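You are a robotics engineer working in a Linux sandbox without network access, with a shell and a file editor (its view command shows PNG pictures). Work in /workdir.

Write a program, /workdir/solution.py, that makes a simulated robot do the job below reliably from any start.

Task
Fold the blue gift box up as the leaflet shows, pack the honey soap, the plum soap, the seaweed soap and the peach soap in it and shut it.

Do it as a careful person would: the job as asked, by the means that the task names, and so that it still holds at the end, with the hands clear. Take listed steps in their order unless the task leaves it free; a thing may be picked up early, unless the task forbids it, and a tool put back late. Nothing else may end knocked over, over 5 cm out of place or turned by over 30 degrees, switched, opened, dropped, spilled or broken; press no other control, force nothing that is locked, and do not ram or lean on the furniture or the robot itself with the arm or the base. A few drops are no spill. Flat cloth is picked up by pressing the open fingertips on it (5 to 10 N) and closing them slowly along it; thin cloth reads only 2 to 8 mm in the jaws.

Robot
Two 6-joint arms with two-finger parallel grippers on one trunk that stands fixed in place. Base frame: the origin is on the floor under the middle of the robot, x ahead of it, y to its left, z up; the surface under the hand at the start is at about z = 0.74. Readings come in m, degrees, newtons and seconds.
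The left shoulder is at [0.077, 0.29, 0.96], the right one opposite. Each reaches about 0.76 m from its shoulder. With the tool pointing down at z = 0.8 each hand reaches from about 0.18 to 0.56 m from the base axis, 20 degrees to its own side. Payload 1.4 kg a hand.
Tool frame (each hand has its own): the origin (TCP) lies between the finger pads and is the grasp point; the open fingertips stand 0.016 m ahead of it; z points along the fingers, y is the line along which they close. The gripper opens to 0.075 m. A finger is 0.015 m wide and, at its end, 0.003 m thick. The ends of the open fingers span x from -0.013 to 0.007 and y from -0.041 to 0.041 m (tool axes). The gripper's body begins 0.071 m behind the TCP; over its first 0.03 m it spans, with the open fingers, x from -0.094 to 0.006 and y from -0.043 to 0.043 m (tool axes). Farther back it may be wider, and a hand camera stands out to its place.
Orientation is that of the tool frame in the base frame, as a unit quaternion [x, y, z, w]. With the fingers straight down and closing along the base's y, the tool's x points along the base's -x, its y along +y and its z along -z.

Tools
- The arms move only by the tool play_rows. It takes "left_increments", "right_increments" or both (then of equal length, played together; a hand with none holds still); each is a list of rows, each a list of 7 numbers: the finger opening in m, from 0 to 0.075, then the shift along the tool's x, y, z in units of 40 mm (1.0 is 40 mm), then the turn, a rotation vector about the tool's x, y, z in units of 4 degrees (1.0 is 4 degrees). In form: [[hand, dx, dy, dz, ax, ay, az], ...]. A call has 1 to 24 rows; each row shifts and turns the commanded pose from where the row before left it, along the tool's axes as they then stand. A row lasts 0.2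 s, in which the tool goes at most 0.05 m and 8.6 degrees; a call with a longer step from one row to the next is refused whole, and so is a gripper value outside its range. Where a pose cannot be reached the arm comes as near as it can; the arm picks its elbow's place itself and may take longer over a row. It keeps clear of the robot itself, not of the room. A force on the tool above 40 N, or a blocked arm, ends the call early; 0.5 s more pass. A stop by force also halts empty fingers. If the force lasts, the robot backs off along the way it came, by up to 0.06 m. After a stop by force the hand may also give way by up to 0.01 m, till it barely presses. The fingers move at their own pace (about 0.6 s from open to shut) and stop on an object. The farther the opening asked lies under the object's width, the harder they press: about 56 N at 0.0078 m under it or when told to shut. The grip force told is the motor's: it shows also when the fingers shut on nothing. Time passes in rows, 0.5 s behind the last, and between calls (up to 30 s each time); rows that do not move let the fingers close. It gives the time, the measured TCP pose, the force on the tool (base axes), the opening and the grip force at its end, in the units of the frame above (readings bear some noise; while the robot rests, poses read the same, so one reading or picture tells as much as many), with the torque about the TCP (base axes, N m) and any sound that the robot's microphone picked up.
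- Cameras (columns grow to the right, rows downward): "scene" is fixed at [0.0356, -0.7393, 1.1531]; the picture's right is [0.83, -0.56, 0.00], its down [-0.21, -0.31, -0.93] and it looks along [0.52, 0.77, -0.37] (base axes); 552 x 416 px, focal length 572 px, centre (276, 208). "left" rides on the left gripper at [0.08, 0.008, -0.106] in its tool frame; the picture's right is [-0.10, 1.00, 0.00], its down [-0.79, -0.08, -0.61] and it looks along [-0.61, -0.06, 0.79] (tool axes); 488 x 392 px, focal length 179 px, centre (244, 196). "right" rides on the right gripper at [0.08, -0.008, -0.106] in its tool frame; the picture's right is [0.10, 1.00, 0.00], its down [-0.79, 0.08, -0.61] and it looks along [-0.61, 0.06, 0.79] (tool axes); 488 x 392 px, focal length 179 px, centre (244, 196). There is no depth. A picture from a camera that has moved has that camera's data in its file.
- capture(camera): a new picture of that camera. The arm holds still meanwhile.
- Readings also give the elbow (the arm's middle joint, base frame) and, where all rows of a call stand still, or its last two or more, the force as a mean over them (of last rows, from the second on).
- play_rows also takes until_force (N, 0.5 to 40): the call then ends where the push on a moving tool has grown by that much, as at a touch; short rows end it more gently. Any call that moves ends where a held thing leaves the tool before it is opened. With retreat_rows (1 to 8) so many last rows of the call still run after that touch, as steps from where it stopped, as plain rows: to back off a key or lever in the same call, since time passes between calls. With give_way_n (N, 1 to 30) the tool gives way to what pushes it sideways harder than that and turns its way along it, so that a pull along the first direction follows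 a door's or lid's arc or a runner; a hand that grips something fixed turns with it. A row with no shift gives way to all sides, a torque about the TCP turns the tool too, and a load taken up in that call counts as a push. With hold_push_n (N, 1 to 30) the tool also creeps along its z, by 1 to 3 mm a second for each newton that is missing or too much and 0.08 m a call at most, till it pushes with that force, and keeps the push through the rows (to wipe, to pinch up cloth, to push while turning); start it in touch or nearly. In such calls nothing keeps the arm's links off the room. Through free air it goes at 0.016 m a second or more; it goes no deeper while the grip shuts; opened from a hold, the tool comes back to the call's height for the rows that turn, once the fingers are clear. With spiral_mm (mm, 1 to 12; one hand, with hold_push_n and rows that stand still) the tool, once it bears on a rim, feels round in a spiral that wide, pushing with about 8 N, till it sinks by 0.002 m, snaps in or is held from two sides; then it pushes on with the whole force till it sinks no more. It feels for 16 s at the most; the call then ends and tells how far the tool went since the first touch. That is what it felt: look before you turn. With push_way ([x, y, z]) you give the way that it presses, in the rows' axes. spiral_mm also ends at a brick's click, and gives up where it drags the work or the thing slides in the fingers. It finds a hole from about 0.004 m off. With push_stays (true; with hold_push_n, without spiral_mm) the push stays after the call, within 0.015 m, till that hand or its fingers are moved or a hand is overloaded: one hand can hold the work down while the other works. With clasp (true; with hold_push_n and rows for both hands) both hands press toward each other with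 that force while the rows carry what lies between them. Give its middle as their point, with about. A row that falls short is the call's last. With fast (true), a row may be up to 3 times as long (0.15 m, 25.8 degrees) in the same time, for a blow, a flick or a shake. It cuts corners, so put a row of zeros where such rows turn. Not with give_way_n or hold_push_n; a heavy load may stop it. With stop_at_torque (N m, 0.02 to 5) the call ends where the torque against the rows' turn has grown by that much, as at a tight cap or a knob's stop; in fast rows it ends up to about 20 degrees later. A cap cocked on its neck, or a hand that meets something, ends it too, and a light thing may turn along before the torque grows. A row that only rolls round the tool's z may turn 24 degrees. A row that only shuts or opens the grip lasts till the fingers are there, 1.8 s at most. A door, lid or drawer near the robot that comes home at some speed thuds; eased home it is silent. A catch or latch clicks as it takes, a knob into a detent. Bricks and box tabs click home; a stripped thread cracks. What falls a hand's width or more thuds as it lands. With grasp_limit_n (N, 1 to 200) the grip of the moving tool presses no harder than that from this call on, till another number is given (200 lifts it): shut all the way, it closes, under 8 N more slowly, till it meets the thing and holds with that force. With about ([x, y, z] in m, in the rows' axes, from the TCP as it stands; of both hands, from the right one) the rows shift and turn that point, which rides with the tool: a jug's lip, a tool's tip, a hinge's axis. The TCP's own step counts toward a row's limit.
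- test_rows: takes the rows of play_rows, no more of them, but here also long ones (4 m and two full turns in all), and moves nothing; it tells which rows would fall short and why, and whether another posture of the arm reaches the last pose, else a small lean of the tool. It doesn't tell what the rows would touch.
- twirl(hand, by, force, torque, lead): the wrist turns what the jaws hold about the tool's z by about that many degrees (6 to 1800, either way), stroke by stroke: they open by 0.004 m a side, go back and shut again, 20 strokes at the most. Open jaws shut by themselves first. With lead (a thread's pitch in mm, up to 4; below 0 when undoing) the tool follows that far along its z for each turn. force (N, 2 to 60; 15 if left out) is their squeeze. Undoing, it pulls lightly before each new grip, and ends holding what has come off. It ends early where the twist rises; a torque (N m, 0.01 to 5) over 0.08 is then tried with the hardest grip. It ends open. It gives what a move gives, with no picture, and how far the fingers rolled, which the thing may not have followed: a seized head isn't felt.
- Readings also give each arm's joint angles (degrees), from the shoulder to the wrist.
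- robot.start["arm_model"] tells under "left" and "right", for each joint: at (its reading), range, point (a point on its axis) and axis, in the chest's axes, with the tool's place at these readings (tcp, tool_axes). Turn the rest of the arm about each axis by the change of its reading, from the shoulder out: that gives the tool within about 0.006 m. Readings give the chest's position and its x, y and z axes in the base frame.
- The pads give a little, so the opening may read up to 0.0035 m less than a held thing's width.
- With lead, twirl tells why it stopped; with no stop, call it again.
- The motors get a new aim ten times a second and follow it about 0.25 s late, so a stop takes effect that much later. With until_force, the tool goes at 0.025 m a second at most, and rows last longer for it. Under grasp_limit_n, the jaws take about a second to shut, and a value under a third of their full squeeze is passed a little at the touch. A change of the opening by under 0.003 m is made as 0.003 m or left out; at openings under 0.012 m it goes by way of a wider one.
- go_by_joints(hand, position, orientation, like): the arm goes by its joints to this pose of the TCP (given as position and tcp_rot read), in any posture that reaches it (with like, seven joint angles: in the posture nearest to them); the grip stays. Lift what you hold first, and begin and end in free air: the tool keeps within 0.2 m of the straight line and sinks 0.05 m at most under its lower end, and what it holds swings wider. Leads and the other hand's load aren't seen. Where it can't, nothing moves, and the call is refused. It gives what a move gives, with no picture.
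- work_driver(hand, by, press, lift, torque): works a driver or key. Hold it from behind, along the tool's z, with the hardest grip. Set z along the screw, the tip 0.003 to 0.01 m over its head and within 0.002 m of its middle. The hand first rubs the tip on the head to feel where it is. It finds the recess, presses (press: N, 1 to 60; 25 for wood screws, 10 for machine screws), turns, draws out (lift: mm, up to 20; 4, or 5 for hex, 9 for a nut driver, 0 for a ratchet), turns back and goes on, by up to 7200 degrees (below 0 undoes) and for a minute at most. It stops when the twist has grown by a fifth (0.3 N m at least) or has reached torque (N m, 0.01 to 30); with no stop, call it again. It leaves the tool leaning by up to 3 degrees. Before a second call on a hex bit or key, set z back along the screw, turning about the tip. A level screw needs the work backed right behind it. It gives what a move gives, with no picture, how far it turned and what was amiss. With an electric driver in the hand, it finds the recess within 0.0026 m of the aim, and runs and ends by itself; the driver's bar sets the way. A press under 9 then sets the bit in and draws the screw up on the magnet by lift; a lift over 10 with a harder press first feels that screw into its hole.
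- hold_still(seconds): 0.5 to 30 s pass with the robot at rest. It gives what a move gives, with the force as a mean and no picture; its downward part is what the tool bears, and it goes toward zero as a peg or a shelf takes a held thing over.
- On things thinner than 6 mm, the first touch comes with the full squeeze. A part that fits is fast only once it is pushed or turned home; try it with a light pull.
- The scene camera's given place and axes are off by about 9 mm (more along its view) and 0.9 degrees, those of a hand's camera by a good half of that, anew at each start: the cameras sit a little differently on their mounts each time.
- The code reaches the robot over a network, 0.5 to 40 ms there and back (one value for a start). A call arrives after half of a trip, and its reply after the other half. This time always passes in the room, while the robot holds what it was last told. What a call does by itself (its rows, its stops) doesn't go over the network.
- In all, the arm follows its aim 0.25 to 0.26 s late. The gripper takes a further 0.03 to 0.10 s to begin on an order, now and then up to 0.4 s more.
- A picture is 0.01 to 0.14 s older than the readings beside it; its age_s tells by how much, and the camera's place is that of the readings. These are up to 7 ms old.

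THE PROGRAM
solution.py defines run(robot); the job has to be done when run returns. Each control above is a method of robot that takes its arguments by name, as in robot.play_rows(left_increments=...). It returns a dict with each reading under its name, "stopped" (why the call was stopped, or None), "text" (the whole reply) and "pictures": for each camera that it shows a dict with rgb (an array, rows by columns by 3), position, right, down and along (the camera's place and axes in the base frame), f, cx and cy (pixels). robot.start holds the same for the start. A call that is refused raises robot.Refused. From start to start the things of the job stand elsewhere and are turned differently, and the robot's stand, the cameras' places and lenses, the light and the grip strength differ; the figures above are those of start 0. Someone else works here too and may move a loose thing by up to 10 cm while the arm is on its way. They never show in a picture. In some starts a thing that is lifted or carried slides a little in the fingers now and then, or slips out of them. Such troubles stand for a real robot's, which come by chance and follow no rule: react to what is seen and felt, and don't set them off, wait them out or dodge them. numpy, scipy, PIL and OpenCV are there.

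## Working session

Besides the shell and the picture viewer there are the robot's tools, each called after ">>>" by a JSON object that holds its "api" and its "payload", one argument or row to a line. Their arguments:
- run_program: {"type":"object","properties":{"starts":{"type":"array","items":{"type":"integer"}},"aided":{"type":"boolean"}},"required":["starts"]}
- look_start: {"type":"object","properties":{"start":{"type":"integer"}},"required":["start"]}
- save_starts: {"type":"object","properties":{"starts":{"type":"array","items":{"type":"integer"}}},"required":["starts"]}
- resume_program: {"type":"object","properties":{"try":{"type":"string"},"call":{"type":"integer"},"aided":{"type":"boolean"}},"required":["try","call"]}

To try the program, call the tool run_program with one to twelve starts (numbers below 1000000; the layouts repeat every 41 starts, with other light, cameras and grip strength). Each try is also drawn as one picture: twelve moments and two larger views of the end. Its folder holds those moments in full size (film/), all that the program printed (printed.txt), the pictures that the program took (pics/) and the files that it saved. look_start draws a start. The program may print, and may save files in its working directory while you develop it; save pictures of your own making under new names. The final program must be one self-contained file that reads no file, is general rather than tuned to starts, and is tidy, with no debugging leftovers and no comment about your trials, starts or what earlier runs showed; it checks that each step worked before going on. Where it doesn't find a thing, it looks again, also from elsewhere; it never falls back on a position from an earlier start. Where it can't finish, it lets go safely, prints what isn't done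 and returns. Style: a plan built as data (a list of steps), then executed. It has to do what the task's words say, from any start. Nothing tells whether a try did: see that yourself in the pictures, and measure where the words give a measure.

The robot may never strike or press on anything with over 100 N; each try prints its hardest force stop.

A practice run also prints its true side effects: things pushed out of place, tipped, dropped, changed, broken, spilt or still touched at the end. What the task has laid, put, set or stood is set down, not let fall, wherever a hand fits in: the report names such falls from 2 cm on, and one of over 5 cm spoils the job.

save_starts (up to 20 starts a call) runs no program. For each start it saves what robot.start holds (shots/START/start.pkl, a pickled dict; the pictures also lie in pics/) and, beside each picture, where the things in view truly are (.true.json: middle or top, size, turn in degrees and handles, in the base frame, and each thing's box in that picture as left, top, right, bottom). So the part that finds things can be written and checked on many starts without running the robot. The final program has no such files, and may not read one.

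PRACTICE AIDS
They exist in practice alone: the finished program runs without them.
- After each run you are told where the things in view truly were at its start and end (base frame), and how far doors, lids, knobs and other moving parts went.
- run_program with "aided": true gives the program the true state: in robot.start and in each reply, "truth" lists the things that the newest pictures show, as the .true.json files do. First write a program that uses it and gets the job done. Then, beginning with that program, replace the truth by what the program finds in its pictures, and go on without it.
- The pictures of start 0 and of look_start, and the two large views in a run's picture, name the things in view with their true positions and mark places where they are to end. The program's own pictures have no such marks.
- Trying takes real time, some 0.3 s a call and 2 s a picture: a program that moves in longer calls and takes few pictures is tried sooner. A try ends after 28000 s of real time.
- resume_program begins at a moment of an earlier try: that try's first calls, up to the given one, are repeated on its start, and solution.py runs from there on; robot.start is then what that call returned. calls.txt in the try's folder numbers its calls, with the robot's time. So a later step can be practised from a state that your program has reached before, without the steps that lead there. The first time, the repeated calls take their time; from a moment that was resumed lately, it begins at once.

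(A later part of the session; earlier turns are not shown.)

```bash
cd /workdir
dev/L 087_start12 33 | head -22; dev/L 087_start27 | grep "L#" | tail -n 12 | cut -c1-80; sed -n 30,89p dev/dry.py
```

```text
== 087_start12
STEP 33 pack the plum soap #352
  m#353 view_side:841 r [  38 -310  170] e[ 2 -1  1] F[0 0 0] g75.0/0 
  m#355 view_side:841 l [-14 288 170] e[ 1  0 -2] F[0 0 1] g74.8/0 
  m#357 view_side:841 r [ 105 -384  170] e[-1  1  1] F[ 0  0 -1] g75.0/0 
  m#359 view_side:841 l [ 39 373 170] e[-1  0 -1] F[0 0 0] g74.8/0 
  m#361 view_side:841 r [ -19 -345  200] e[ 3 -1  2] F[ 0  0 -1] g75.0/0 
  m#363 pick:924 r [-145 -194   74] e[0 0 0] F[0 0 0] g75.0/0 
  m#365 view_side:841 r [  38 -310  170] e[-3  0 -2] F[0 0 0] g75.0/0 
  m#367 view_side:841 l [-14 288 170] e[ 0  0 -1] F[0 0 0] g74.8/0 
  m#369 view_side:841 r [ 105 -384  170] e[-1  1  1] F[0 0 0] g75.0/0 
  m#371 view_side:841 l [ 39 373 170] e[-1  1 -1] F[0 0 0] g74.8/0 
  m#373 view_side:841 r [ -19 -345  200] e[ 4 -1  0] F[-1  0  1] g75.0/0 
  m#375 pick:924 r [-145 -193   74] e[1 0 1] F[ 0  0 -1] g75.0/0 
  m#377 view_side:841 r [  38 -310  170] e[-2  0 -2] F[0 0 1] g75.0/0 
  m#379 view_side:841 l [-14 288 170] e[-1  2 -1] F[0 0 0] g74.8/0 
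  m#381 view_side:841 r [ 105 -384  170] e[-1  1  1] F[0 0 0] g75.0/0 
  m#383 view_side:841 l [ 39 373 170] e[-1  1  1] F[1 0 0] g74.8/0 
  m#385 view_side:841 r [ -19 -345  200] e[ 4 -1  1] F[-1  0  0] g75.0/0 
  m#387 pick:924 r [-146 -194   74] e[1 0 1] F[ 0  0 -1] g75.0/0 
  m#389 view_side:841 r [  38 -310  170] e[-2  0 -2] F[0 0 1] g75.0/0 
  m#391 view_side:841 l [-14 288 170] e[ 0  2 -1] F[0 0 0] g74.8/0 
  L#272 t430 release:1157 (386 0 -0.7) [-7.4 -0.5  0.3] q0.85/741
  L#279 t446 roll_side:1251 (387 -3 -1.4) [-6.9 -0.2  0.6] q0.81/293 lo=87 lt=17
  L#286 t453 release:1157 (388 -6 -2.7) [-8.5  0.9  0.3] q0.92/510 !li 110/117
  L#301 t480 release:1157 (394 -5 -6.3) [-7.2  0.1  0.7] q0.94/923
  L#314 t498 stow:1324 (394 -6 -6.4) [-6.6 -0.5  0.6] q0.95/731
  L#331 t520 stow:1324 (394 -6 -6.2) [-6.6 -0.7  0.8] q0.89/500
  L#348 t545 stow:1324 (394 -6 -6.3) [-6.7 -1.1  0.7] q0.80/589
  L#365 t570 stow:1324 (394 -6 -6.2) [-6.5 -0.9  0.8] q0.85/508
  L#374 t581 hold_tuck:1357 (393 -5 -6.6) [-6.7  0.2  0.4] q0.86/930 L=-17 T=-0
  L#381 t590 hold_tuck:1364 (392 -4 -7.3) [-6.9 -0.4  0.7] q0.83/716 L=-9 T=-2 !
  L#389 t602 fold_wing:1392 (389 -2 -8.6) [-7.4  0.2  0.4] q0.81/683 L=-14 lw=86
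  L#394 t608 hold_tuck:1357 (389 -2 -8.8) [-7.   0.5  0.2] q0.85/1013 L=-14 T=3
LOW = []
class Dry(Rig):
    def move(s, ways, **k):
        ways = {h: w if isinstance(w, list) else [w] for h, w in ways.items()}; bad = {}
        def note(key, v, lim):
            if v < lim: bad[key] = min(bad.get(key, 999), round(v))
        for k in range(max(map(len, ways.values()))):
            ends = {h: w[min(k, len(w) - 1)] for h, w in ways.items()}
            for f in (.25, .5, .75, 1):
                now = {h: s.way[h].toward(ends[h], f) if h in ends else s.way[h] for h in HANDS}; F = {}
                for h, w in now.items():
                    q, e = s.arm[h].inverse(w.p - w.R @ w.at, w.R, s.q[h])
                    if e > 1e-3: q, e = min([(q, e), s.arm[h].inverse(w.p - w.R @ w.at, w.R, s.joints(h))], key=lambda r: r[1])
                    s.q[h] = q if e < 1e-3 else s.joints(h); F[h] = stack([frames(h, q)])
                    if h not in ends: continue
                    r = s.arm[h].range; m = np.minimum(q - r[:, 0], r[:, 1] - q)
                    note(h[0] + ' IK', -e * 1000, -1); note('%s J%d' % (h[0], m.argmin() + 1), m.min(), 10)
                    P, N = cloud(w.grip, h); P = (P - w.at) @ w.R.T + w.p; C = centres(F[h], SP)[0][SP[:, 0] < 3]
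                    rad = np.r_[np.zeros(len(P)), SP[SP[:, 0] < 3, 4]]; P = np.r_[P, C]; N = N + ['wrist'] * len(C)
                    if K < 30: LOW.append((((np.r_[P, [w.p]] - job.sight.pose()[0]) @ job.sight.pose()[1]) - np.outer(np.r_[rad, 0], UP)))
                    z = (P[:, 2] - rad - BOARD) * 1000; z[np.array(N) == 'finger'] += 22; note(h[0] + ' low ' + N[z.argmin()], z.min(), 25)
                    note(h[0] + ' near', (P[:, 0] - rad)[P[:, 2] < .88].min() * 1000 if (P[:, 2] < .88).any() else 999, 175)
                    for n, d in panel_dist((P - job.sight.pose()[0]) @ job.sight.pose()[1], folds()).items():
                        d = (d - rad) * 1000; i = d.argmin()
                        if panel_frames(folds())[n][0][2, 2] < .99: note('%s %s/%s' % (h[0], N[i], n), d[i], 8)
                note('GAP', gap(F['left'], F['right'], SP)[0] * 1000, 25)
            s.way.update(ends)
        if any('IK' in k for k in bad): bad = {k: v for k, v in bad.items() if 'IK' in k or ' J' in k}
        if 'all' not in kw: bad = {k: v for k, v in bad.items() if 'finger/' not in k}
        if bad and a[0] <= K: f = sys._getframe(1); f = f.f_back if f.f_code.co_name == 'move' else f; print('   ', f.f_code.co_name, f.f_lineno - OFF, bad)
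    clicks = property(lambda s: 2, lambda s, v: None)
    def torque(s, h): return np.zeros(3)
    def point(s, h): return s.way[h].p
    def push(s, h): return s.way[h].push
    def opening(s, h): return s.way[h].grip if h in s.way else .075
OFF = 0
class R: start = pickle.load(open('/workdir/shots/0/start.pkl', 'rb')); T = None
Rig = Dry
def folds(): return dict(zip(FOLDS, job.sight.box[3:]))
def look(s, folds=(), **k):
    for f, v in dict(folds).items(): s.sight[f] = v[0]
    return [None] * 3
Job.look = look; Job.view = lambda s, c: type('V', (), dict(ground=lambda s: np.ones((3,) + GROUND.shape[:2])))(); Job.expect = lambda *a: None
Job.pinch = lambda s, h, w, *a: s.move(h, w.but(grip=0))
holds_soap = lambda *a: True
_aside = set_aside
def set_aside(*a): _aside(*a); kw['sx'] = .42; print('  aside')
class SoapFinder:
    def __init__(s, v, n): s.n = n
    def lying(s, f=0): return vec(float(kw.get('sx', .45)), .36 * (1 if s.n in ('honey', 'seaweed') else -1), float(kw.get('sa', 30)), BOARD)
    def refine(s, p, x, st): return 1, 1, x
    def settle(s, x): return 1, 1, x
job = Job(R()); job.sight.box[:3] = [float(kw.get(k, d)) for k, d in (('x', .385), ('y', 0), ('yaw', 0))]; job.far = float(kw.get('far', .7)); a += [0, 99][len(a):]
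for K, (name, action, *args) in enumerate(PLAN):
    if K > a[1]: break
    if K >= a[0] and 'q' not in kw: print(K, name)
    if action is survey:
        for p, turn in SURVEY: job.rig.move({hand: at_workplace(hand, p, lean(*turn), OPEN) for hand in HANDS})
    elif action is make_room: view_side(job, args[0])
    else: action(job, *args)
```

```bash
cd /workdir && ls && wc -l dev/*.py && sed -n 1,330p dev/core.py
```

```text
dev
pics
runs
shots
solution.py
start0
tr.py
v
    15 dev/a_cal.py
    18 dev/a_cal2.py
    23 dev/a_cal3.py
   254 dev/core.py
     9 dev/des.py
    94 dev/devtail.py
    89 dev/dry.py
    29 dev/e1.py
    57 dev/fitcoll.py
    32 dev/h0.py
    11 dev/hist.py
    34 dev/kin.py
    68 dev/lib0.py
   121 dev/lib1.py
    12 dev/mk.py
    48 dev/model.py
    37 dev/opt.py
    20 dev/rect.py
     5 dev/rect2.py
    25 dev/sheet.py
   816 dev/steps.py
   504 dev/steps_v1.py
    11 dev/t1.py
    32 dev/t2.py
    40 dev/t3.py
    26 dev/t4.py
    13 dev/t5.py
    18 dev/top.py
    23 dev/v0.py
    75 dev/vis0.py
   366 dev/vision.py
    40 dev/vl.py
    22 dev/x_cal.py
    25 dev/x_pry.py
    12 dev/x_t.py
  3024 total
import math
import re

import cv2
import numpy as np
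from scipy.optimize import least_squares
from scipy.spatial.transform import Rotation


def vec(*a):
    return np.array(a, float)


def rot(axis, deg):
    x, y, z = np.asarray(axis, float) / np.linalg.norm(axis)
    k = np.array([[0, -z, y], [z, 0, -x], [-y, x, 0]])
    return np.eye(3) + sin(deg) * k + (1 - cos(deg)) * k @ k


def sin(deg):
    return math.sin(math.radians(deg))


def cos(deg):
    return math.cos(math.radians(deg))


def rx(deg):
    return rot((1, 0, 0), deg)


def ry(deg):
    return rot((0, 1, 0), deg)


def rz(deg):
    return rot((0, 0, 1), deg)


def rotvec(R):
    return Rotation.from_matrix(R).as_rotvec()


def turned(v):
    return Rotation.from_rotvec(v).as_matrix()


def angle_between(A, B):
    return np.degrees(np.linalg.norm(rotvec(A.T @ B)))


def wrap(deg):
    return (deg + 180) % 360 - 180


BOARD, TABLE = 0.749, 0.74
HANDS = ('left', 'right')
SIDE = {'left': 1, 'right': -1}
OTHER = {'left': 'right', 'right': 'left'}
DOWN = np.diag([-1.0, 1.0, -1.0])
TIP = vec(0.002, 0, 0.016)
BULK = np.array([(-0.094, 0.047, -0.071), (-0.094, -0.047, -0.071), (0.1, 0.02, -0.1), (0.1, -0.02, -0.1)])
STAND = vec(0.17, 0, 0.885)
JOINTS = [0, 1, 3, 4, 5, 6]
JOINT_STIFFNESS = vec(80, 80, 80, 11, 10, 10)


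class Trouble(Exception):
    """A move or a step did not go as planned."""


class Arm:
    """Kinematics of one arm."""

    def __init__(self, model, chest, chest_axes):
        self.at = np.array(model['at'])[JOINTS]
        self.range = np.array(model['range'])[JOINTS]
        self.point = np.array(model['point'])[JOINTS] @ chest_axes + chest
        self.axis = np.array(model['axis'])[JOINTS] @ chest_axes
        self.axis /= np.linalg.norm(self.axis, axis=1)[:, None]
        self.tcp = np.array(model['tcp']) @ chest_axes + chest
        self.axes = Rotation.from_matrix((np.array(model['tool_axes']) @ chest_axes).T).as_matrix()
        self.errors = np.zeros(7)

    def error_shares(self, q):
        """How the arm's errors (six joint offsets and the shoulder's sag) add to each joint's reading."""
        points = self.forward(q)[2]
        return np.c_[np.eye(6), np.eye(6)[1] * (np.linalg.norm((points[4] - points[1])[:2]) - 0.28)]

    def error(self, q):
        return self.error_shares(q) @ self.errors

    def forward(self, q):
        R, t, points, axes = np.eye(3), np.zeros(3), [], []
        for point, axis, angle in zip(self.point, self.axis, q - self.at):
            points.append(R @ point + t)
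            axes.append(R @ axis)
            turn = rot(axis, angle)
            t = t + R @ (point - turn @ point)
            R = R @ turn
        return R @ self.tcp + t, R @ self.axes, np.array(points), np.array(axes)

    def limits(self):
        return self.range[:, 0] + self.errors[:6], self.range[:, 1] + self.errors[:6]

    def inverse(self, p, R, q):
        for _ in range(60):
            at, axes_at, points, axes = self.forward(q)
            error = np.r_[p - at, 0.2 * rotvec(R @ axes_at.T)]
            if np.linalg.norm(error) < 5e-5:
                break
            J = np.r_[np.cross(axes, at - points).T, 0.2 * axes.T]
            step = np.degrees(np.linalg.solve(J.T @ J + 1e-4 * np.eye(6), J.T @ error))
            q = np.clip(q + step * min(1, 15 / abs(step).max()), *self.limits())
        return q, np.linalg.norm(error)


class Way:
    """A waypoint: the tool's point `at` goes to p, turned as R, with that opening, pushing with `push`."""

    def __init__(self, p, R, grip=0.0, at=TIP, push=(0, 0, 0)):
        self.p, self.R, self.grip = np.array(p, float), R, grip
        self.at, self.push = np.array(at, float), np.array(push, float)

    def but(self, shift=(0, 0, 0), **changes):
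        return Way(**{**vars(self), 'p': self.p + shift, **changes})

    def toward(self, end, part):
        p = self.p + self.R @ (end.at - self.at)
        return Way(p + part * (end.p - p), self.R @ turned(part * rotvec(self.R.T @ end.R)),
                   end.grip, end.at, self.push + part * (end.push - self.push))

    def gentle(self, end, part):
        """How much of the way one row may cover, so that the fingers come down slowly on the box and the board."""
        start, here, last = (self.toward(end, f).height() for f in (0, part, 1))
        return np.interp(here, (0.02, 0.04, 0.085, 0.13), (0.005, 0.011, 0.012, 0.04)) / max(start - last, 1e-6)

    def height(self):
        tips = [TIP + (0, side * self.grip / 2, 0) - self.at for side in (-1, 1)]
        return min((self.p + self.R @ tip)[2] for tip in tips) - BOARD


class Rig:
    """Moves both hands through waypoints and keeps track of what they were told."""

    def __init__(self, robot):
        self.robot, self.last = robot, robot.start
        chest, axes = np.array(self.last['chest position']), np.array(self.last['chest axes'])
        self.arm = {h: Arm(self.last['arm_model'][h], chest, axes) for h in HANDS}
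        self.told, self.wanted, self.way, self.q, self.clicks = {}, {}, {}, {}, 0
        for hand in HANDS:
            self.sync(hand, min(0.075, self.opening(hand)))

    def reading(self, hand):
        return np.array(self.last[hand + '_position']), Rotation.from_quat(self.last[hand + '_tcp_rot']).as_matrix()

    def joints(self, hand):
        return np.array(self.last[hand + '_joint angles'])[JOINTS]

    def pose(self, hand):
        """The tool's place and axes, then the joints' points and axes, with the arm's errors made up for."""
        arm, q = self.arm[hand], self.joints(hand)
        return arm.forward(q + arm.error(q))

    def opening(self, hand):
        return self.last[hand + '_grip_width']

    def point(self, hand):
        p, R = self.pose(hand)[:2]
        return p + R @ self.way[hand].at

    def sync(self, hand, grip):
        p, R = self.pose(hand)[:2]
        self.told[hand], self.q[hand] = self.reading(hand), self.joints(hand)
        self.way[hand], self.wanted[hand] = Way(p + R @ TIP, R, grip), (*self.told[hand], grip)

    def margin(self, hand, ways):
        """What the arm has to spare at these waypoints: degrees in the joints, millimetres to the robot's own stand."""
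        arm, q, spare = self.arm[hand], self.arm[hand].at, 90
        for way in ways:
            q, error = arm.inverse(way.p - way.R @ way.at, way.R, q)
            low, high = arm.limits()
            p, R, joints, _ = arm.forward(q)
            body = np.r_[p + BULK @ R.T, joints[3:] - (0.045, 0, 0.045)]
            spare = min(spare, -1000 * error if error > 1e-3 else np.minimum(q - low, high - q).min(),
                        1000 * (body - STAND)[:, ::2].max(1).min())
        return spare

    def aim(self, hand, way):
        """The pose to ask for, so that the soft joints push as the waypoint says."""
        arm = self.arm[hand]
        q, error = arm.inverse(way.p - way.R @ way.at, way.R, self.q[hand])
        if error > 1e-3:
            raise Trouble('the %s hand cannot reach %s' % (hand, way.p.round(3)))
        self.q[hand] = q
        points, axes = arm.forward(q)[2:]
        return arm.forward(q - arm.error(q) + np.degrees(np.cross(axes, way.p - points) @ way.push / JOINT_STIFFNESS))[:2]

    def push(self, hand):
        """The force of the tool, from how far its joints trail their aim."""
        arm, q = self.arm[hand], self.joints(hand)
        a, A, points, axes = arm.forward(q)
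        (p, R), (told_p, told_R) = self.reading(hand), self.told[hand]
        lag = np.radians(arm.inverse(a + told_p - p, told_R @ R.T @ A, q)[0] - q)
        weight = vec(1, 1, 1, 4, 4, 4)
        levers = np.cross(axes, a + A @ self.way[hand].at - points)
        return np.linalg.lstsq(levers * weight[:, None], weight * JOINT_STIFFNESS * lag, rcond=None)[0]

    def move(self, ways, step=0.03, turn=8, newton=3.0, **options):
        """Goes through lists of waypoints, by hand, side by side. step, turn and newton limit the change per row."""
        ways = {h: w if isinstance(w, list) else [w] for h, w in ways.items()}
        now, aims = dict(self.way), []
        for k in range(max(map(len, ways.values()))):
            ends = {h: w[min(k, len(w) - 1)] for h, w in ways.items()}
            count = 1
            for h, end in ends.items():
                start = now[h].toward(end, 0)
                count = max(count, np.linalg.norm(end.p - start.p) / step, angle_between(start.R, end.R) / turn,
                            np.linalg.norm(end.push - start.push) / newton)
            count, done = math.ceil(count - 1e-6), 0.0
            while done < 1 - 1e-6:
                done = min(1.0, done + min(1 / count, *(now[h].gentle(end, done) for h, end in ends.items())))
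                aims.append({h: (*self.aim(h, now[h].toward(end, done)), float(end.grip)) for h, end in ends.items()})
            now.update(ends)
        self.way = now
        self.wanted.update(aims[-1])
        while aims:
            aims, options = self.play(aims, options), {}

    def play(self, aims, options):
        """Plays one call's worth of rows toward these aims and returns the aims that are left."""
        rows, reached = {h: [] for h in aims[0]}, [0]
        while reached[-1] < len(aims) and len(reached) <= 24:
            aim = aims[reached[-1]]
            parts = math.ceil(max(max(1, np.linalg.norm(p - self.told[h][0]) / 0.048, angle_between(self.told[h][1], R) / 8.4)
                                  for h, (p, R, _) in aim.items()))
            for h, (p, R, grip) in aim.items():
                at, axes = self.told[h]
                shift, spin = (p - at) / parts, rotvec(axes.T @ R) / parts
                rows[h].append([grip, *(axes.T @ shift / 0.04), *(np.degrees(spin) / 4)])
                self.told[h] = at + shift, axes @ turned(spin)
            reached.append(reached[-1] + (parts == 1))
        self.last = self.robot.play_rows(**{h + '_increments': r for h, r in rows.items()}, **options)
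        self.clicks += self.last['text'].count('click')
        stop = self.last['stopped'] or ('out of reach' if 'out of reach' in self.last['text'] else '')
        if 'held thing' in stop:
            self.told = {h: self.reading(h) for h in HANDS}
            played = reached[int(re.search(r'row (\d+)', stop).group(1))]
            return [{**self.wanted, **aim} for aim in aims[min(played, len(aims) - 1):]]
        if stop:
            for h in HANDS if self.last['stopped'] else rows:
                self.sync(h, self.way[h].grip)
            raise Trouble('a move ended early: ' + stop)
        return aims[reached[-1]:]
```

```bash
cd /workdir && sed -n 1,420p dev/steps.py
```

```text
def lean(out=0, forward=0, yaw=0):
    """A left hand's turn: its body leans outward, its tip points forward, its slanted flank is turned inward."""
    return ry(-forward) @ rx(-out) @ rz(-yaw) @ DOWN


FORWARD, INWARD, UP = vec(1, 0, 0), vec(0, -1, 0), vec(0, 0, 1)
WORKPLACE = vec(0.385, 0, BOARD)
OPEN = 0.075


def sided(hand, origin, axes, p, R, grip=0.0, at=TIP, push=(0, 0, 0)):
    """A waypoint in that frame, given as for the left hand and mirrored for the right."""
    M = np.eye(3) if hand == 'left' else MIRROR
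    return Way(origin + axes @ M @ p, axes @ M @ R @ M, grip, M @ at, axes @ M @ push)


def at_workplace(hand, p, R, grip=0.0):
    return sided(hand, WORKPLACE, np.eye(3), p, R, grip)


class Job:
    """The robot and what it knows of the box."""

    def __init__(self, robot):
        self.rig, self.sight = Rig(robot), Sight()
        self.far, self.slots = 0.0, [0.061, 0.0203, -0.0203, -0.061]

    def way(self, hand, *args, **named):
        """A waypoint in the box's frame."""
        return sided(hand, *self.sight.pose(), *args, **named)

    def local(self, p):
        origin, axes = self.sight.pose()
        return (p - origin) @ axes

    def move(self, hand, ways, **options):
        self.rig.move({hand: ways}, **options)

    def view(self, camera):
        self.rig.last = {**self.rig.last, **self.rig.robot.capture(camera=camera)}
        view = View(self.rig, camera, self.rig.last['pictures'][camera])
        view.place(self.sight.errors[camera])
        view.mask_arms()
        return view

    def look(self, folds=(), moved=0.01):
        """Finds the box again. folds tells, for those that were worked, the angle to expect and the range to search."""
        sight, folds, views = self.sight, dict(folds), [self.view(camera) for camera in CAMERAS]
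        doubt = np.r_[moved, moved, 300 * moved, [10 if fold in folds else 2 for fold in FOLDS]]
        for fold, (angle, *_) in folds.items():
            sight[fold] = angle
        expected, fits = sight.box.copy(), []
        while len(fits) < 2 and not any(quality > 0.7 for _, quality, _ in fits):
            sight.box = expected.copy()
            if fits:
                sight.search(views)
            sight.fit(views, doubt, (24, 16, 10, 6))
            for fold, (_, *limits) in folds.items():
                if limits:
                    sight.scan(views, fold, [sight[fold], *range(*limits, 3)])
            sight.fit(views, doubt, (8, 6, 4, 3))
            points, shown, _ = sight.support(views).sum(1)
            fits.append((sight.agreement(views), shown / (points + 10), sight.box))
        _, quality, sight.box = max(fits, key=lambda fit: fit[0])
        if quality < 0.5:
            sight.box = expected
            raise Trouble('the box is not where it was expected')
        return views

    def expect(self, fold, low, high):
        if not low <= self.sight[fold] <= high:
            raise Trouble('the %s stands at %.0f degrees' % (fold, self.sight[fold]))

    def pinch(self, hand, way, force, thickest=0.004):
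        """Shuts the fingers and makes sure that card is between them."""
        self.move(hand, [way.but(grip=0)] * 6, grasp_limit_n=force)
        if not 0.0005 < self.rig.opening(hand) < thickest:
            raise Trouble('the %s hand missed the card' % hand)


# Getting ready
SURVEY = [((0.0, 0.15, 0.2), (10, 28, 0)), ((0.07, 0.12, 0.12), (25, 35, 45)), ((-0.01, 0.1, 0.1), (35, 10, 90)),
          ((0.05, 0.15, 0.13), (45, 30, 60)), ((0.0, 0.2, 0.1), (55, 12, 0)), ((0.0, 0.13, 0.13), (20, 50, 20)),
          ((0.04, 0.18, 0.09), (-3, 18, 30)), ((-0.02, 0.1, 0.08), (25, 0, 60))]


def survey(job):
    """Looks at the flat blank from many sides. That finds it, and tells the errors of the cameras and arms."""
    sight, doubt, views = job.sight, np.r_[0.02, 0.02, 5, [0.01] * len(FOLDS)], []
    for p, turn in SURVEY:
        job.rig.move({hand: at_workplace(hand, p, lean(*turn), OPEN) for hand in HANDS}, step=0.04)
        views += [job.view(camera) for camera in (HANDS if views else CAMERAS)]
    for first in (3, 7, len(views)):
        sight.box[:3] = find_blank(views[:first])
        for count in (first, len(views)):
            sight.fit(views[:count], doubt, (24, 24, 16, 16, 10, 6, 4, 3, 3), calibrate=True)
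        expected, shown, _ = sight.support(views).sum(1)
        if shown > 0.8 * expected + 200:
            break
    else:
        raise Trouble('the blank is not to be seen')
    for hand in HANDS:
        job.rig.arm[hand].errors = sight.errors[hand][6:]
        job.rig.sync(hand, OPEN)
    origin, axes = sight.pose()
    corners = origin + OUTLINE @ axes.T
    job.far = max(corners[:, 0].max(), np.median([board_end(view, corners.mean(0)) for view in views[:5]])) + 0.012


PIVOT, NEAREST = vec(0.046, 0, 0), 0.185
SPOTS = [vec(x, y, CARD) for x, y in both_sides([(-0.086, 0), (-0.08, 0.114), (0, 0.126), (0.08, 0.114), (0.175, 0.112), (0.175, 0)])]


def course(job, flat=True):
    """The places (origin, yaw) that take the box to the workplace, clear of the robot and of what stands behind the board."""
    origin, axes = job.sight.pose()
    start, first, places = origin + axes @ PIVOT, wrap(job.sight.box[2]), []
    for part in np.linspace(0, 1, 3 + int(abs(first) / 9)):
        yaw = first * (1 - part)
        origin = start + part * (WORKPLACE + PIVOT - start) - rz(yaw) @ PIVOT
        if part and flat:
            reach = OUTLINE @ rz(yaw)[0]
            origin[0] = min(max(origin[0], NEAREST - reach.min()), job.far - reach.max())
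        places.append((origin, yaw))
    return places


def slide(job, flat=True):
    """Slides and turns the box to the workplace under two fingertips."""
    for attempt in range(9):
        places = course(job, flat)
        (origin, yaw), goal = places[0], places[-1][0]
        if max(abs(yaw) / 2, np.linalg.norm(goal - origin) / 0.006) < 1 + 0.12 * attempt:
            return
        places = [place for place in places if abs(place[1] - yaw) < 50]
        half = rz(-(yaw + places[-1][1]) / 2)
        drag(job, places, {h: min(SPOTS, key=lambda spot: np.linalg.norm(spot - PIVOT - half @ (-0.035, 0.125 * SIDE[h], 0)))
                           for h in HANDS})
        job.rig.move({h: job.rig.way[h].but(0.07 * UP + (0, 0.02 * SIDE[h], 0)) for h in HANDS})
        job.look()
    raise Trouble('the box would not slide into place')


def drag(job, places, spots):
    """Takes the box through these places by two spots of it, and draws on till it is seen at the last."""
    def tip(hand, p):
        out = np.interp(p[1] * SIDE[hand], (0, 0.12), (25, 15))
        return at_workplace(hand, vec(0, 0, 0), lean(out, np.interp(p[0], (0.3, 0.6), (6, 26)), 45)).but(p=p)

    def drawing(way, shift):
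        return way.but(push=down + 4.2 * shift / max(np.linalg.norm(shift), 0.004))

    rig, down = job.rig, -6 * UP
    paths = {h: [tip(h, o + rz(a) @ spots[h]) for o, a in places] for h in HANDS}
    rig.move({h: [p[0].but(0.08 * UP - 0.02 * p[0].R[:, 2]), p[0].but(0.015 * UP)] for h, p in paths.items()})
    rig.move({h: [p[0], p[0].but(push=down)] for h, p in paths.items()}, step=0.005)
    rig.move({h: [drawing(p[0], p[1].p - p[0].p)] + [drawing(b, b.p - a.p) for a, b in zip(p, p[1:])] for h, p in paths.items()}, step=0.012)
    job.sight.box[:3] = *places[-1][0][:2], places[-1][1]
    for attempt in range(3):
        job.look(moved=0.02)
        origin, axes = job.sight.pose()
        short = {h: p[-1].p - origin - axes @ spots[h] for h, p in paths.items()}
        rests = {h: p[-1].but((rig.point(h) - p[-1].p) * (1, 1, 0)) for h, p in paths.items()}
        if attempt == 2 or not 0.005 < max(map(np.linalg.norm, short.values())) < 0.04:
            break
        rig.move({h: drawing(rests[h].but(short[h]), short[h]) for h in HANDS}, step=0.006)
    rig.move({h: [w.but(push=down), w, w.but(0.03 * UP)] for h, w in rests.items()})


def view_side(job, hand, shift=(0, 0, 0)):
    job.move(hand, at_workplace(hand, vec(0.02, 0.3, 0.17) + shift, lean(8, 24, 10), OPEN), step=0.04)
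    return job.view(hand)


def needed_ground(job, flat):
    """The cells where no soap's middle may lie: where the blank will pass, and where the hands come low."""
    taken = np.zeros(GROUND.shape[:2], np.uint8)
    places = course(job) if flat else [(job.sight.pose()[0], 0)]
    for origin, yaw in places:
        draw_blank(taken, GROUND[0, 0], origin, yaw)
    x, y = np.moveaxis(GROUND - places[-1][0], 2, 0)[:2]
    hands = (abs(x) < 0.07) & (abs(y) < 0.335) | (x < (0.23 if flat else 0)) & (abs(y) < 0.275)
    return hands | (cv2.distanceTransform(1 - taken, cv2.DIST_L2, 5) * CELL < 0.045)


def cell_of(p):
    return tuple(((p[:2] - GROUND[0, 0, :2]) / CELL).round().astype(int))


def soaps_beside(view, hand):
    soaps = {name: SoapFinder([view], name).lying(BOARD) for name in SOAPS}
    return {name: x for name, x in soaps.items() if x is not None and x[1] * SIDE[hand] > 0}


def make_room(job, hand, flat=True):
    """Sets the soaps aside that lie in the way on this hand's side."""
    needed = needed_ground(job, flat)
    for _ in range(5):
        view = view_side(job, hand)
        name = next((name for name, x in soaps_beside(view, hand).items() if needed[cell_of(x)]), None)
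        if name is None:
            return
        set_aside(job, hand, name, view, needed)
    raise Trouble('the soaps could not be set aside')


def set_aside(job, hand, name, view, needed):
    """Takes a soap to an even, free spot within easy reach."""
    soaps, (_, light, free), patch = soaps_beside(view, hand), view.ground(), np.ones((19, 19))
    uneven = np.clip(cv2.dilate(light, patch) - cv2.erode(light, patch) - 0.15, 0, 0.5)
    cost = np.linalg.norm(GROUND[..., :2] - (0.42, 0.3 * SIDE[hand]), axis=2) + 0.2 * uneven + 0.3 * (free < 0.99)
    cost += cv2.dilate(needed.astype(np.float32), np.ones((7, 7)))
    for other in soaps.keys() - {name}:
        cost += np.linalg.norm(GROUND[..., :2] - soaps[other][:2], axis=2) < 0.095
    spot = GROUND[np.unravel_index(cost.argmin(), cost.shape)]
    puts = [Way(spot + 0.004 * UP, rz(-yaw * SIDE[hand]) @ lean(0, tilt), at=PAD) for yaw in (0, 70) for tilt in (0, 15, 30, -15)]
    _, take, put = best_grip(job, hand, name, soaps, puts, (0, 180, 90, 270))
    if pick(job, hand, name, soaps[name], view, take):
        job.move(hand, put.but(0.06 * UP))
        set_down(job, hand, put.but((TABLE - BOARD) * UP), take.grip)


PAD = vec(-0.003, 0, 0.016)
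FINGERS = np.array([(x, y, -0.014) for x in (-0.022, -0.006, 0.01) for y in (0, 0.009)])


def clearance(way, soaps):
    """The gap in millimetres between the open fingers and the nearest of these soaps."""
    finger = FINGERS + (0, way.grip / 2, 0)
    points = way.p + np.r_[finger, finger @ MIRROR] @ way.R.T
    gaps = [(abs((points - (*x[:2], 0)) @ rz(x[2]))[:, :2] - SOAP_SIZE / 2).max(1).min() for x in soaps]
    return 1000 * min(gaps, default=1)


def best_grip(job, hand, name, soaps, puts, spins=(0, 180)):
    """Of the ways to take a soap and put it as in one of puts, the best: the room it leaves, how to take and to put it."""
    def options():
        for put in puts:
            for spin in spins:
                turn = wrap(soap[2] + spin - math.degrees(math.atan2(put.R[1, 1], put.R[0, 1])))
                take = Way(vec(*soap[:2], soap[3] + 0.004), rz(turn) @ put.R, at=PAD)
                room = job.rig.margin(hand, [take.but(0.075 * UP), take, put.but(0.08 * UP), put])
                for play in (0.021, 0.013):
                    take = take.but(grip=min(OPEN, SOAP_SIZE[spin // 90 % 2] + play))
                    gap = clearance(take, [x for other, x in soaps.items() if other != name])
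                    yield (min(15, room) + 4 * min(5, gap) + 300 * play - 30 * take.R[2, 2] - 0.02 * abs(turn) - 100 * (room < 0),
                           min(room, gap + 1), take, put)
    soap = soaps[name]
    return max(options(), key=lambda option: option[0])[1:]


def pick(job, hand, name, soap, first, take):
    """Takes a soap up, after a second look from above. Tells whether it is in hand."""
    job.move(hand, take.but(0.07 * UP, grip=OPEN))
    view = job.view(hand)
    seen = SoapFinder([view], name).lying(BOARD)
    if seen is None or np.linalg.norm(seen[:2] - soap[:2]) > 0.025 or abs(sin(seen[2] - soap[2])) > 0.4:
        return False
    both = SoapFinder([first, view], name)
    seen[3] = max((BOARD, TABLE), key=lambda floor: both.settle(vec(*seen[:3], floor))[0])
    seen = SoapFinder([view], name).settle(seen)[2]
    take = take.but(p=vec(*seen[:2], seen[3] + 0.004), R=rz(wrap(2 * (seen[2] - soap[2])) / 2) @ take.R)
    follow(job, hand, [take.but(0.035 * UP), take])
    take = job.rig.way[hand]
    job.move(hand, [take.but(grip=0)] * 6, grasp_limit_n=15)
    job.move(hand, take.but(0.07 * UP, grip=0), step=0.015)
    return holds_soap(job, hand)


def holds_soap(job, hand):
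    return 0.03 < job.rig.opening(hand) < 0.058


def set_down(job, hand, put, opening):
    job.move(hand, [put, put.but(push=-2 * UP)])
    rest = put.but((job.rig.point(hand) - put.p) * UP, grip=opening)
    job.move(hand, [rest] * 3 + [rest.but(0.08 * UP)])


# Folding
def press(job, hand, p, R, force=18, side=(0, 0)):
    spot = job.way(hand, (*p, CARD), R)
    job.move(hand, [spot.but(0.07 * UP - 0.04 * spot.R[:, 2]), spot.but(0.015 * UP)])
    job.move(hand, [spot, job.way(hand, (*p, CARD), R, push=(*side, -force))], step=0.005)


def back_off(job, hand, by=0.07, up=0.03):
    now = job.rig.way[hand].but(push=(0, 0, 0))
    job.move(hand, [now, now.but(up * UP - by * now.R[:, 2])], newton=6)


def bear(job, hand, force):
    job.move(hand, job.rig.way[hand].but(push=-force * UP), newton=5)


def park(job, *hands):
    """Takes hands aside, to where their cameras see the box."""
    job.rig.move({hand: at_workplace(hand, (0.05, 0.24, 0.16), lean(10, 20, 12)) for hand in hands})


def follow(job, hand, ways, most=0.015, **options):
    """Goes from waypoint to waypoint and makes up for what the soft arm trails."""
    lead = vec(0, 0, 0)
    for way in ways:
        job.move(hand, way.but(lead), **options)
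        lead += 0.8 * (way.p - job.rig.point(hand))
        lead *= most / max(most, np.linalg.norm(lead))


def swing(job, hand, crease, inward, angle, radius, R, along=0.0, across=0.0, grip=0.0, at=TIP, normal=UP):
    """The waypoint at a flap's face, pushing toward its crease (along) and onto its face (across)."""
    radial = -cos(angle) * inward + sin(angle) * normal
    tangent = sin(angle) * inward + cos(angle) * normal
    return job.way(hand, crease + radius * radial, R, grip, at, across * tangent - along * radial)


def stroke_edge(job, hand, crease, inward, radius, back, stages):
    """Presses the fingertips on a flap's edge and draws it up. Tells how many stages the edge stayed with them."""
    rig, R = job.rig, lean(back, 20)
    at = min((vec(x, y, 0.016) for x in (-0.003, 0.007) for y in (-0.003, 0.003)), key=lambda c: R @ c @ (UP - 0.5 * inward))

    def flat(gap, z, forward=0, down=0):
        return job.way(hand, crease - (radius + gap) * inward + z * UP, R, 0, at, forward * inward - down * UP)

    def overshoot():
        way = rig.way[hand]
        return (rig.point(hand) - way.p) @ (job.way(hand, crease, R).p - way.p) / radius

    job.move(hand, [flat(0.025, 0.035), flat(0.015, 0.012)])
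    job.move(hand, [flat(0.015, 0, 0, 5), flat(-0.01, -0.003, 1, 5), flat(0, 0, stages[0][0][1], 5)], step=0.006, newton=2)
    most, angle, held = overshoot() + 0.009, 0, 0
    for stage in stages:
        job.move(hand, [swing(job, hand, crease, inward, a, radius, R, force, min(3.2, 0.6 + a / 4), at=at) for a, force in stage], newton=2)
        angle = stage[-1][0]
        if overshoot() > most:
            break
        held += 1
    job.move(hand, [swing(job, hand, crease, inward, a, radius + d, R, at=at) for a, d in ((angle, 0.008), (max(angle - 15, 15), 0.03))], newton=4)
    return held


def pry(job, hand, flap, crease, radius):
    """Lifts a flat flap by friction on its edge, far enough to stay ajar."""
    lift = [[(a, 8) for a in range(2, 21, 2)], [(a, 8) for a in range(23, 45, 3)]]
    widen = [[(a, min(6, 8 - a / 10)) for a in range(3, 70, 4)]]
    for back in (-5, -1, 3, -8, 8, -3, 12, 1) * 2:
        lifted = stroke_edge(job, hand, crease, INWARD, radius, back, lift)
        if lifted:
            stroke_edge(job, hand, crease, INWARD, radius, 18, widen)
        job.move(hand, job.way(hand, crease - (radius + 0.025) * INWARD + 0.06 * UP, lean(15, 20)))
        job.look({flap: (25 if lifted else 0, 0, 70)}, moved=0.004)
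        if job.sight[flap] > 17:
            return
    raise Trouble('the %s would not lift' % flap)


def pry_side(job, hand):
    park(job, hand)
    press(job, OTHER[hand], (0.0, 0.0), lean(38, 0, 30), 20, side=(0, -4))
    pry(job, hand, hand + ' inner', vec(0, 0.1606, 0), 0.06)
    back_off(job, OTHER[hand])
    park(job, OTHER[hand])


def pry_wing(job):
    job.move('right', job.way('right', (0.12, 0.2, 0.1), lean(0, 20)))
    press(job, 'left', (0.18, 0.03), lean(38, 20, 20), 20, side=(0, -4))
    pry(job, 'right', 'right wing', vec(0.188, 0.0878, 0), 0.048)
    back_off(job, 'left')


def raise_back(job):
    """Takes the lifted wing between the fingers and swings lid and back wall up by it, so that they stay ajar."""
    hand, hinge = 'right', DEPTH * FORWARD
    R = rx(-50) @ lean(0, np.interp(job.sight.box[0], (0.34, 0.39), (2, 11)))

    def hold(angle=0, grip=0.0, y=0.103, z=0.013):
        p = hinge + ry(-angle) @ (0.116, y, z)
        return job.way(hand, p, ry(-0.9 * angle) @ R, grip, vec(0.002, grip / 2, 0.016))

    press(job, 'left', (-0.01, 0.06), lean(38, 5, 30))
    job.move(hand, [hold(0, 0.05, y, z) for y, z in ((0.2, 0.07), (0.185, 0.012), (0.17, 0.005))])
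    job.move(hand, [hold(0, 0.05, 0.125, 0.004)] + [hold(0, grip) for grip in (0.05, 0.04, 0.03, 0.02, 0.01)], step=0.012)
    job.pinch(hand, hold(), 30)
    job.move(hand, [hold(angle) for angle in (*range(10, 71, 10), 55, 40, 26)], turn=6)
    job.move(hand, [hold(26, 0.025)] * 3 + [hold(26, 0.025, 0.165, 0.06)])
    park(job, hand)
    job.look({'back': (24, 0, 50), 'lid': (0, -15, 30), 'right wing': (30, 0, 90)})
    job.expect('back', 14, 45)


def pinch_front(job):
    """Pressing the raised back wall down tips the front up. It is taken there and bent, so that it stays ajar."""
    hand, tilt, R = 'right', job.sight['back'], lean(22, 12, 10)
    out, pitch = (np.interp(job.sight.box[0], (0.335, 0.38), ends) for ends in ((35, 20), (24, 38)))

    def hold(tilt, angle, grip, back=0.0, down=0):
        crease = vec(DEPTH - 2 * DEPTH * cos(tilt), 0.066, 2 * DEPTH * sin(tilt))
        p = crease + (0.04 + back) * vec(-cos(angle), 0, sin(angle))
        return job.way(hand, p, lean(out, min(pitch, 90 - angle), 90), grip, vec(0, 0, 0), -down * UP)

    back_off(job, 'left', 0.05)
    job.move('left', [job.way('left', (0.1, 0.05, 0.1), R), job.way('left', (0.125, 0.03, 0.07), R)])
    job.move('left', [swing(job, 'left', vec(DEPTH, 0.03, 0), -FORWARD, a, 0.075, R) for a in (tilt + 11, 15, 2)]
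             + [job.way('left', (0.131, 0.03, CARD), R, push=-14 * UP)], step=0.008)
    job.move(hand, [job.way(hand, (-0.06, 0.15, 0.15), lean(out, 15, 70), 0.07), hold(tilt, 62, 0.07, 0.055),
                    hold(tilt, 52, 0.07, 0.02), hold(tilt, 52, 0.07)], step=0.02)
    job.pinch(hand, hold(tilt, 52, 0), 60)
    back_off(job, 'left', 0.05, 0.08)
    job.move(hand, [hold(tilt / 2, 70, 0), hold(0, 92, 0, down=3), hold(0, 55, 0, down=3)], step=0.008, turn=5)
    job.look({'front': (55,), 'back': (tilt, 0, 50), 'lid': (job.sight['lid'],)}, moved=0.015)
    press(job, 'left', (-0.03, 0.07), lean(30, 20, 90), 20)
    now = job.rig.way[hand].but(grip=0.03)
    job.move(hand, [now] * 3 + [hold(0, 60, 0.03, 0.07), job.way(hand, (-0.02, 0.2, 0.13), lean(25, 10, 65))])
    job.look({'front': (45, 0, 90)}, moved=0.005)
    job.expect('front', 28, 70)
```

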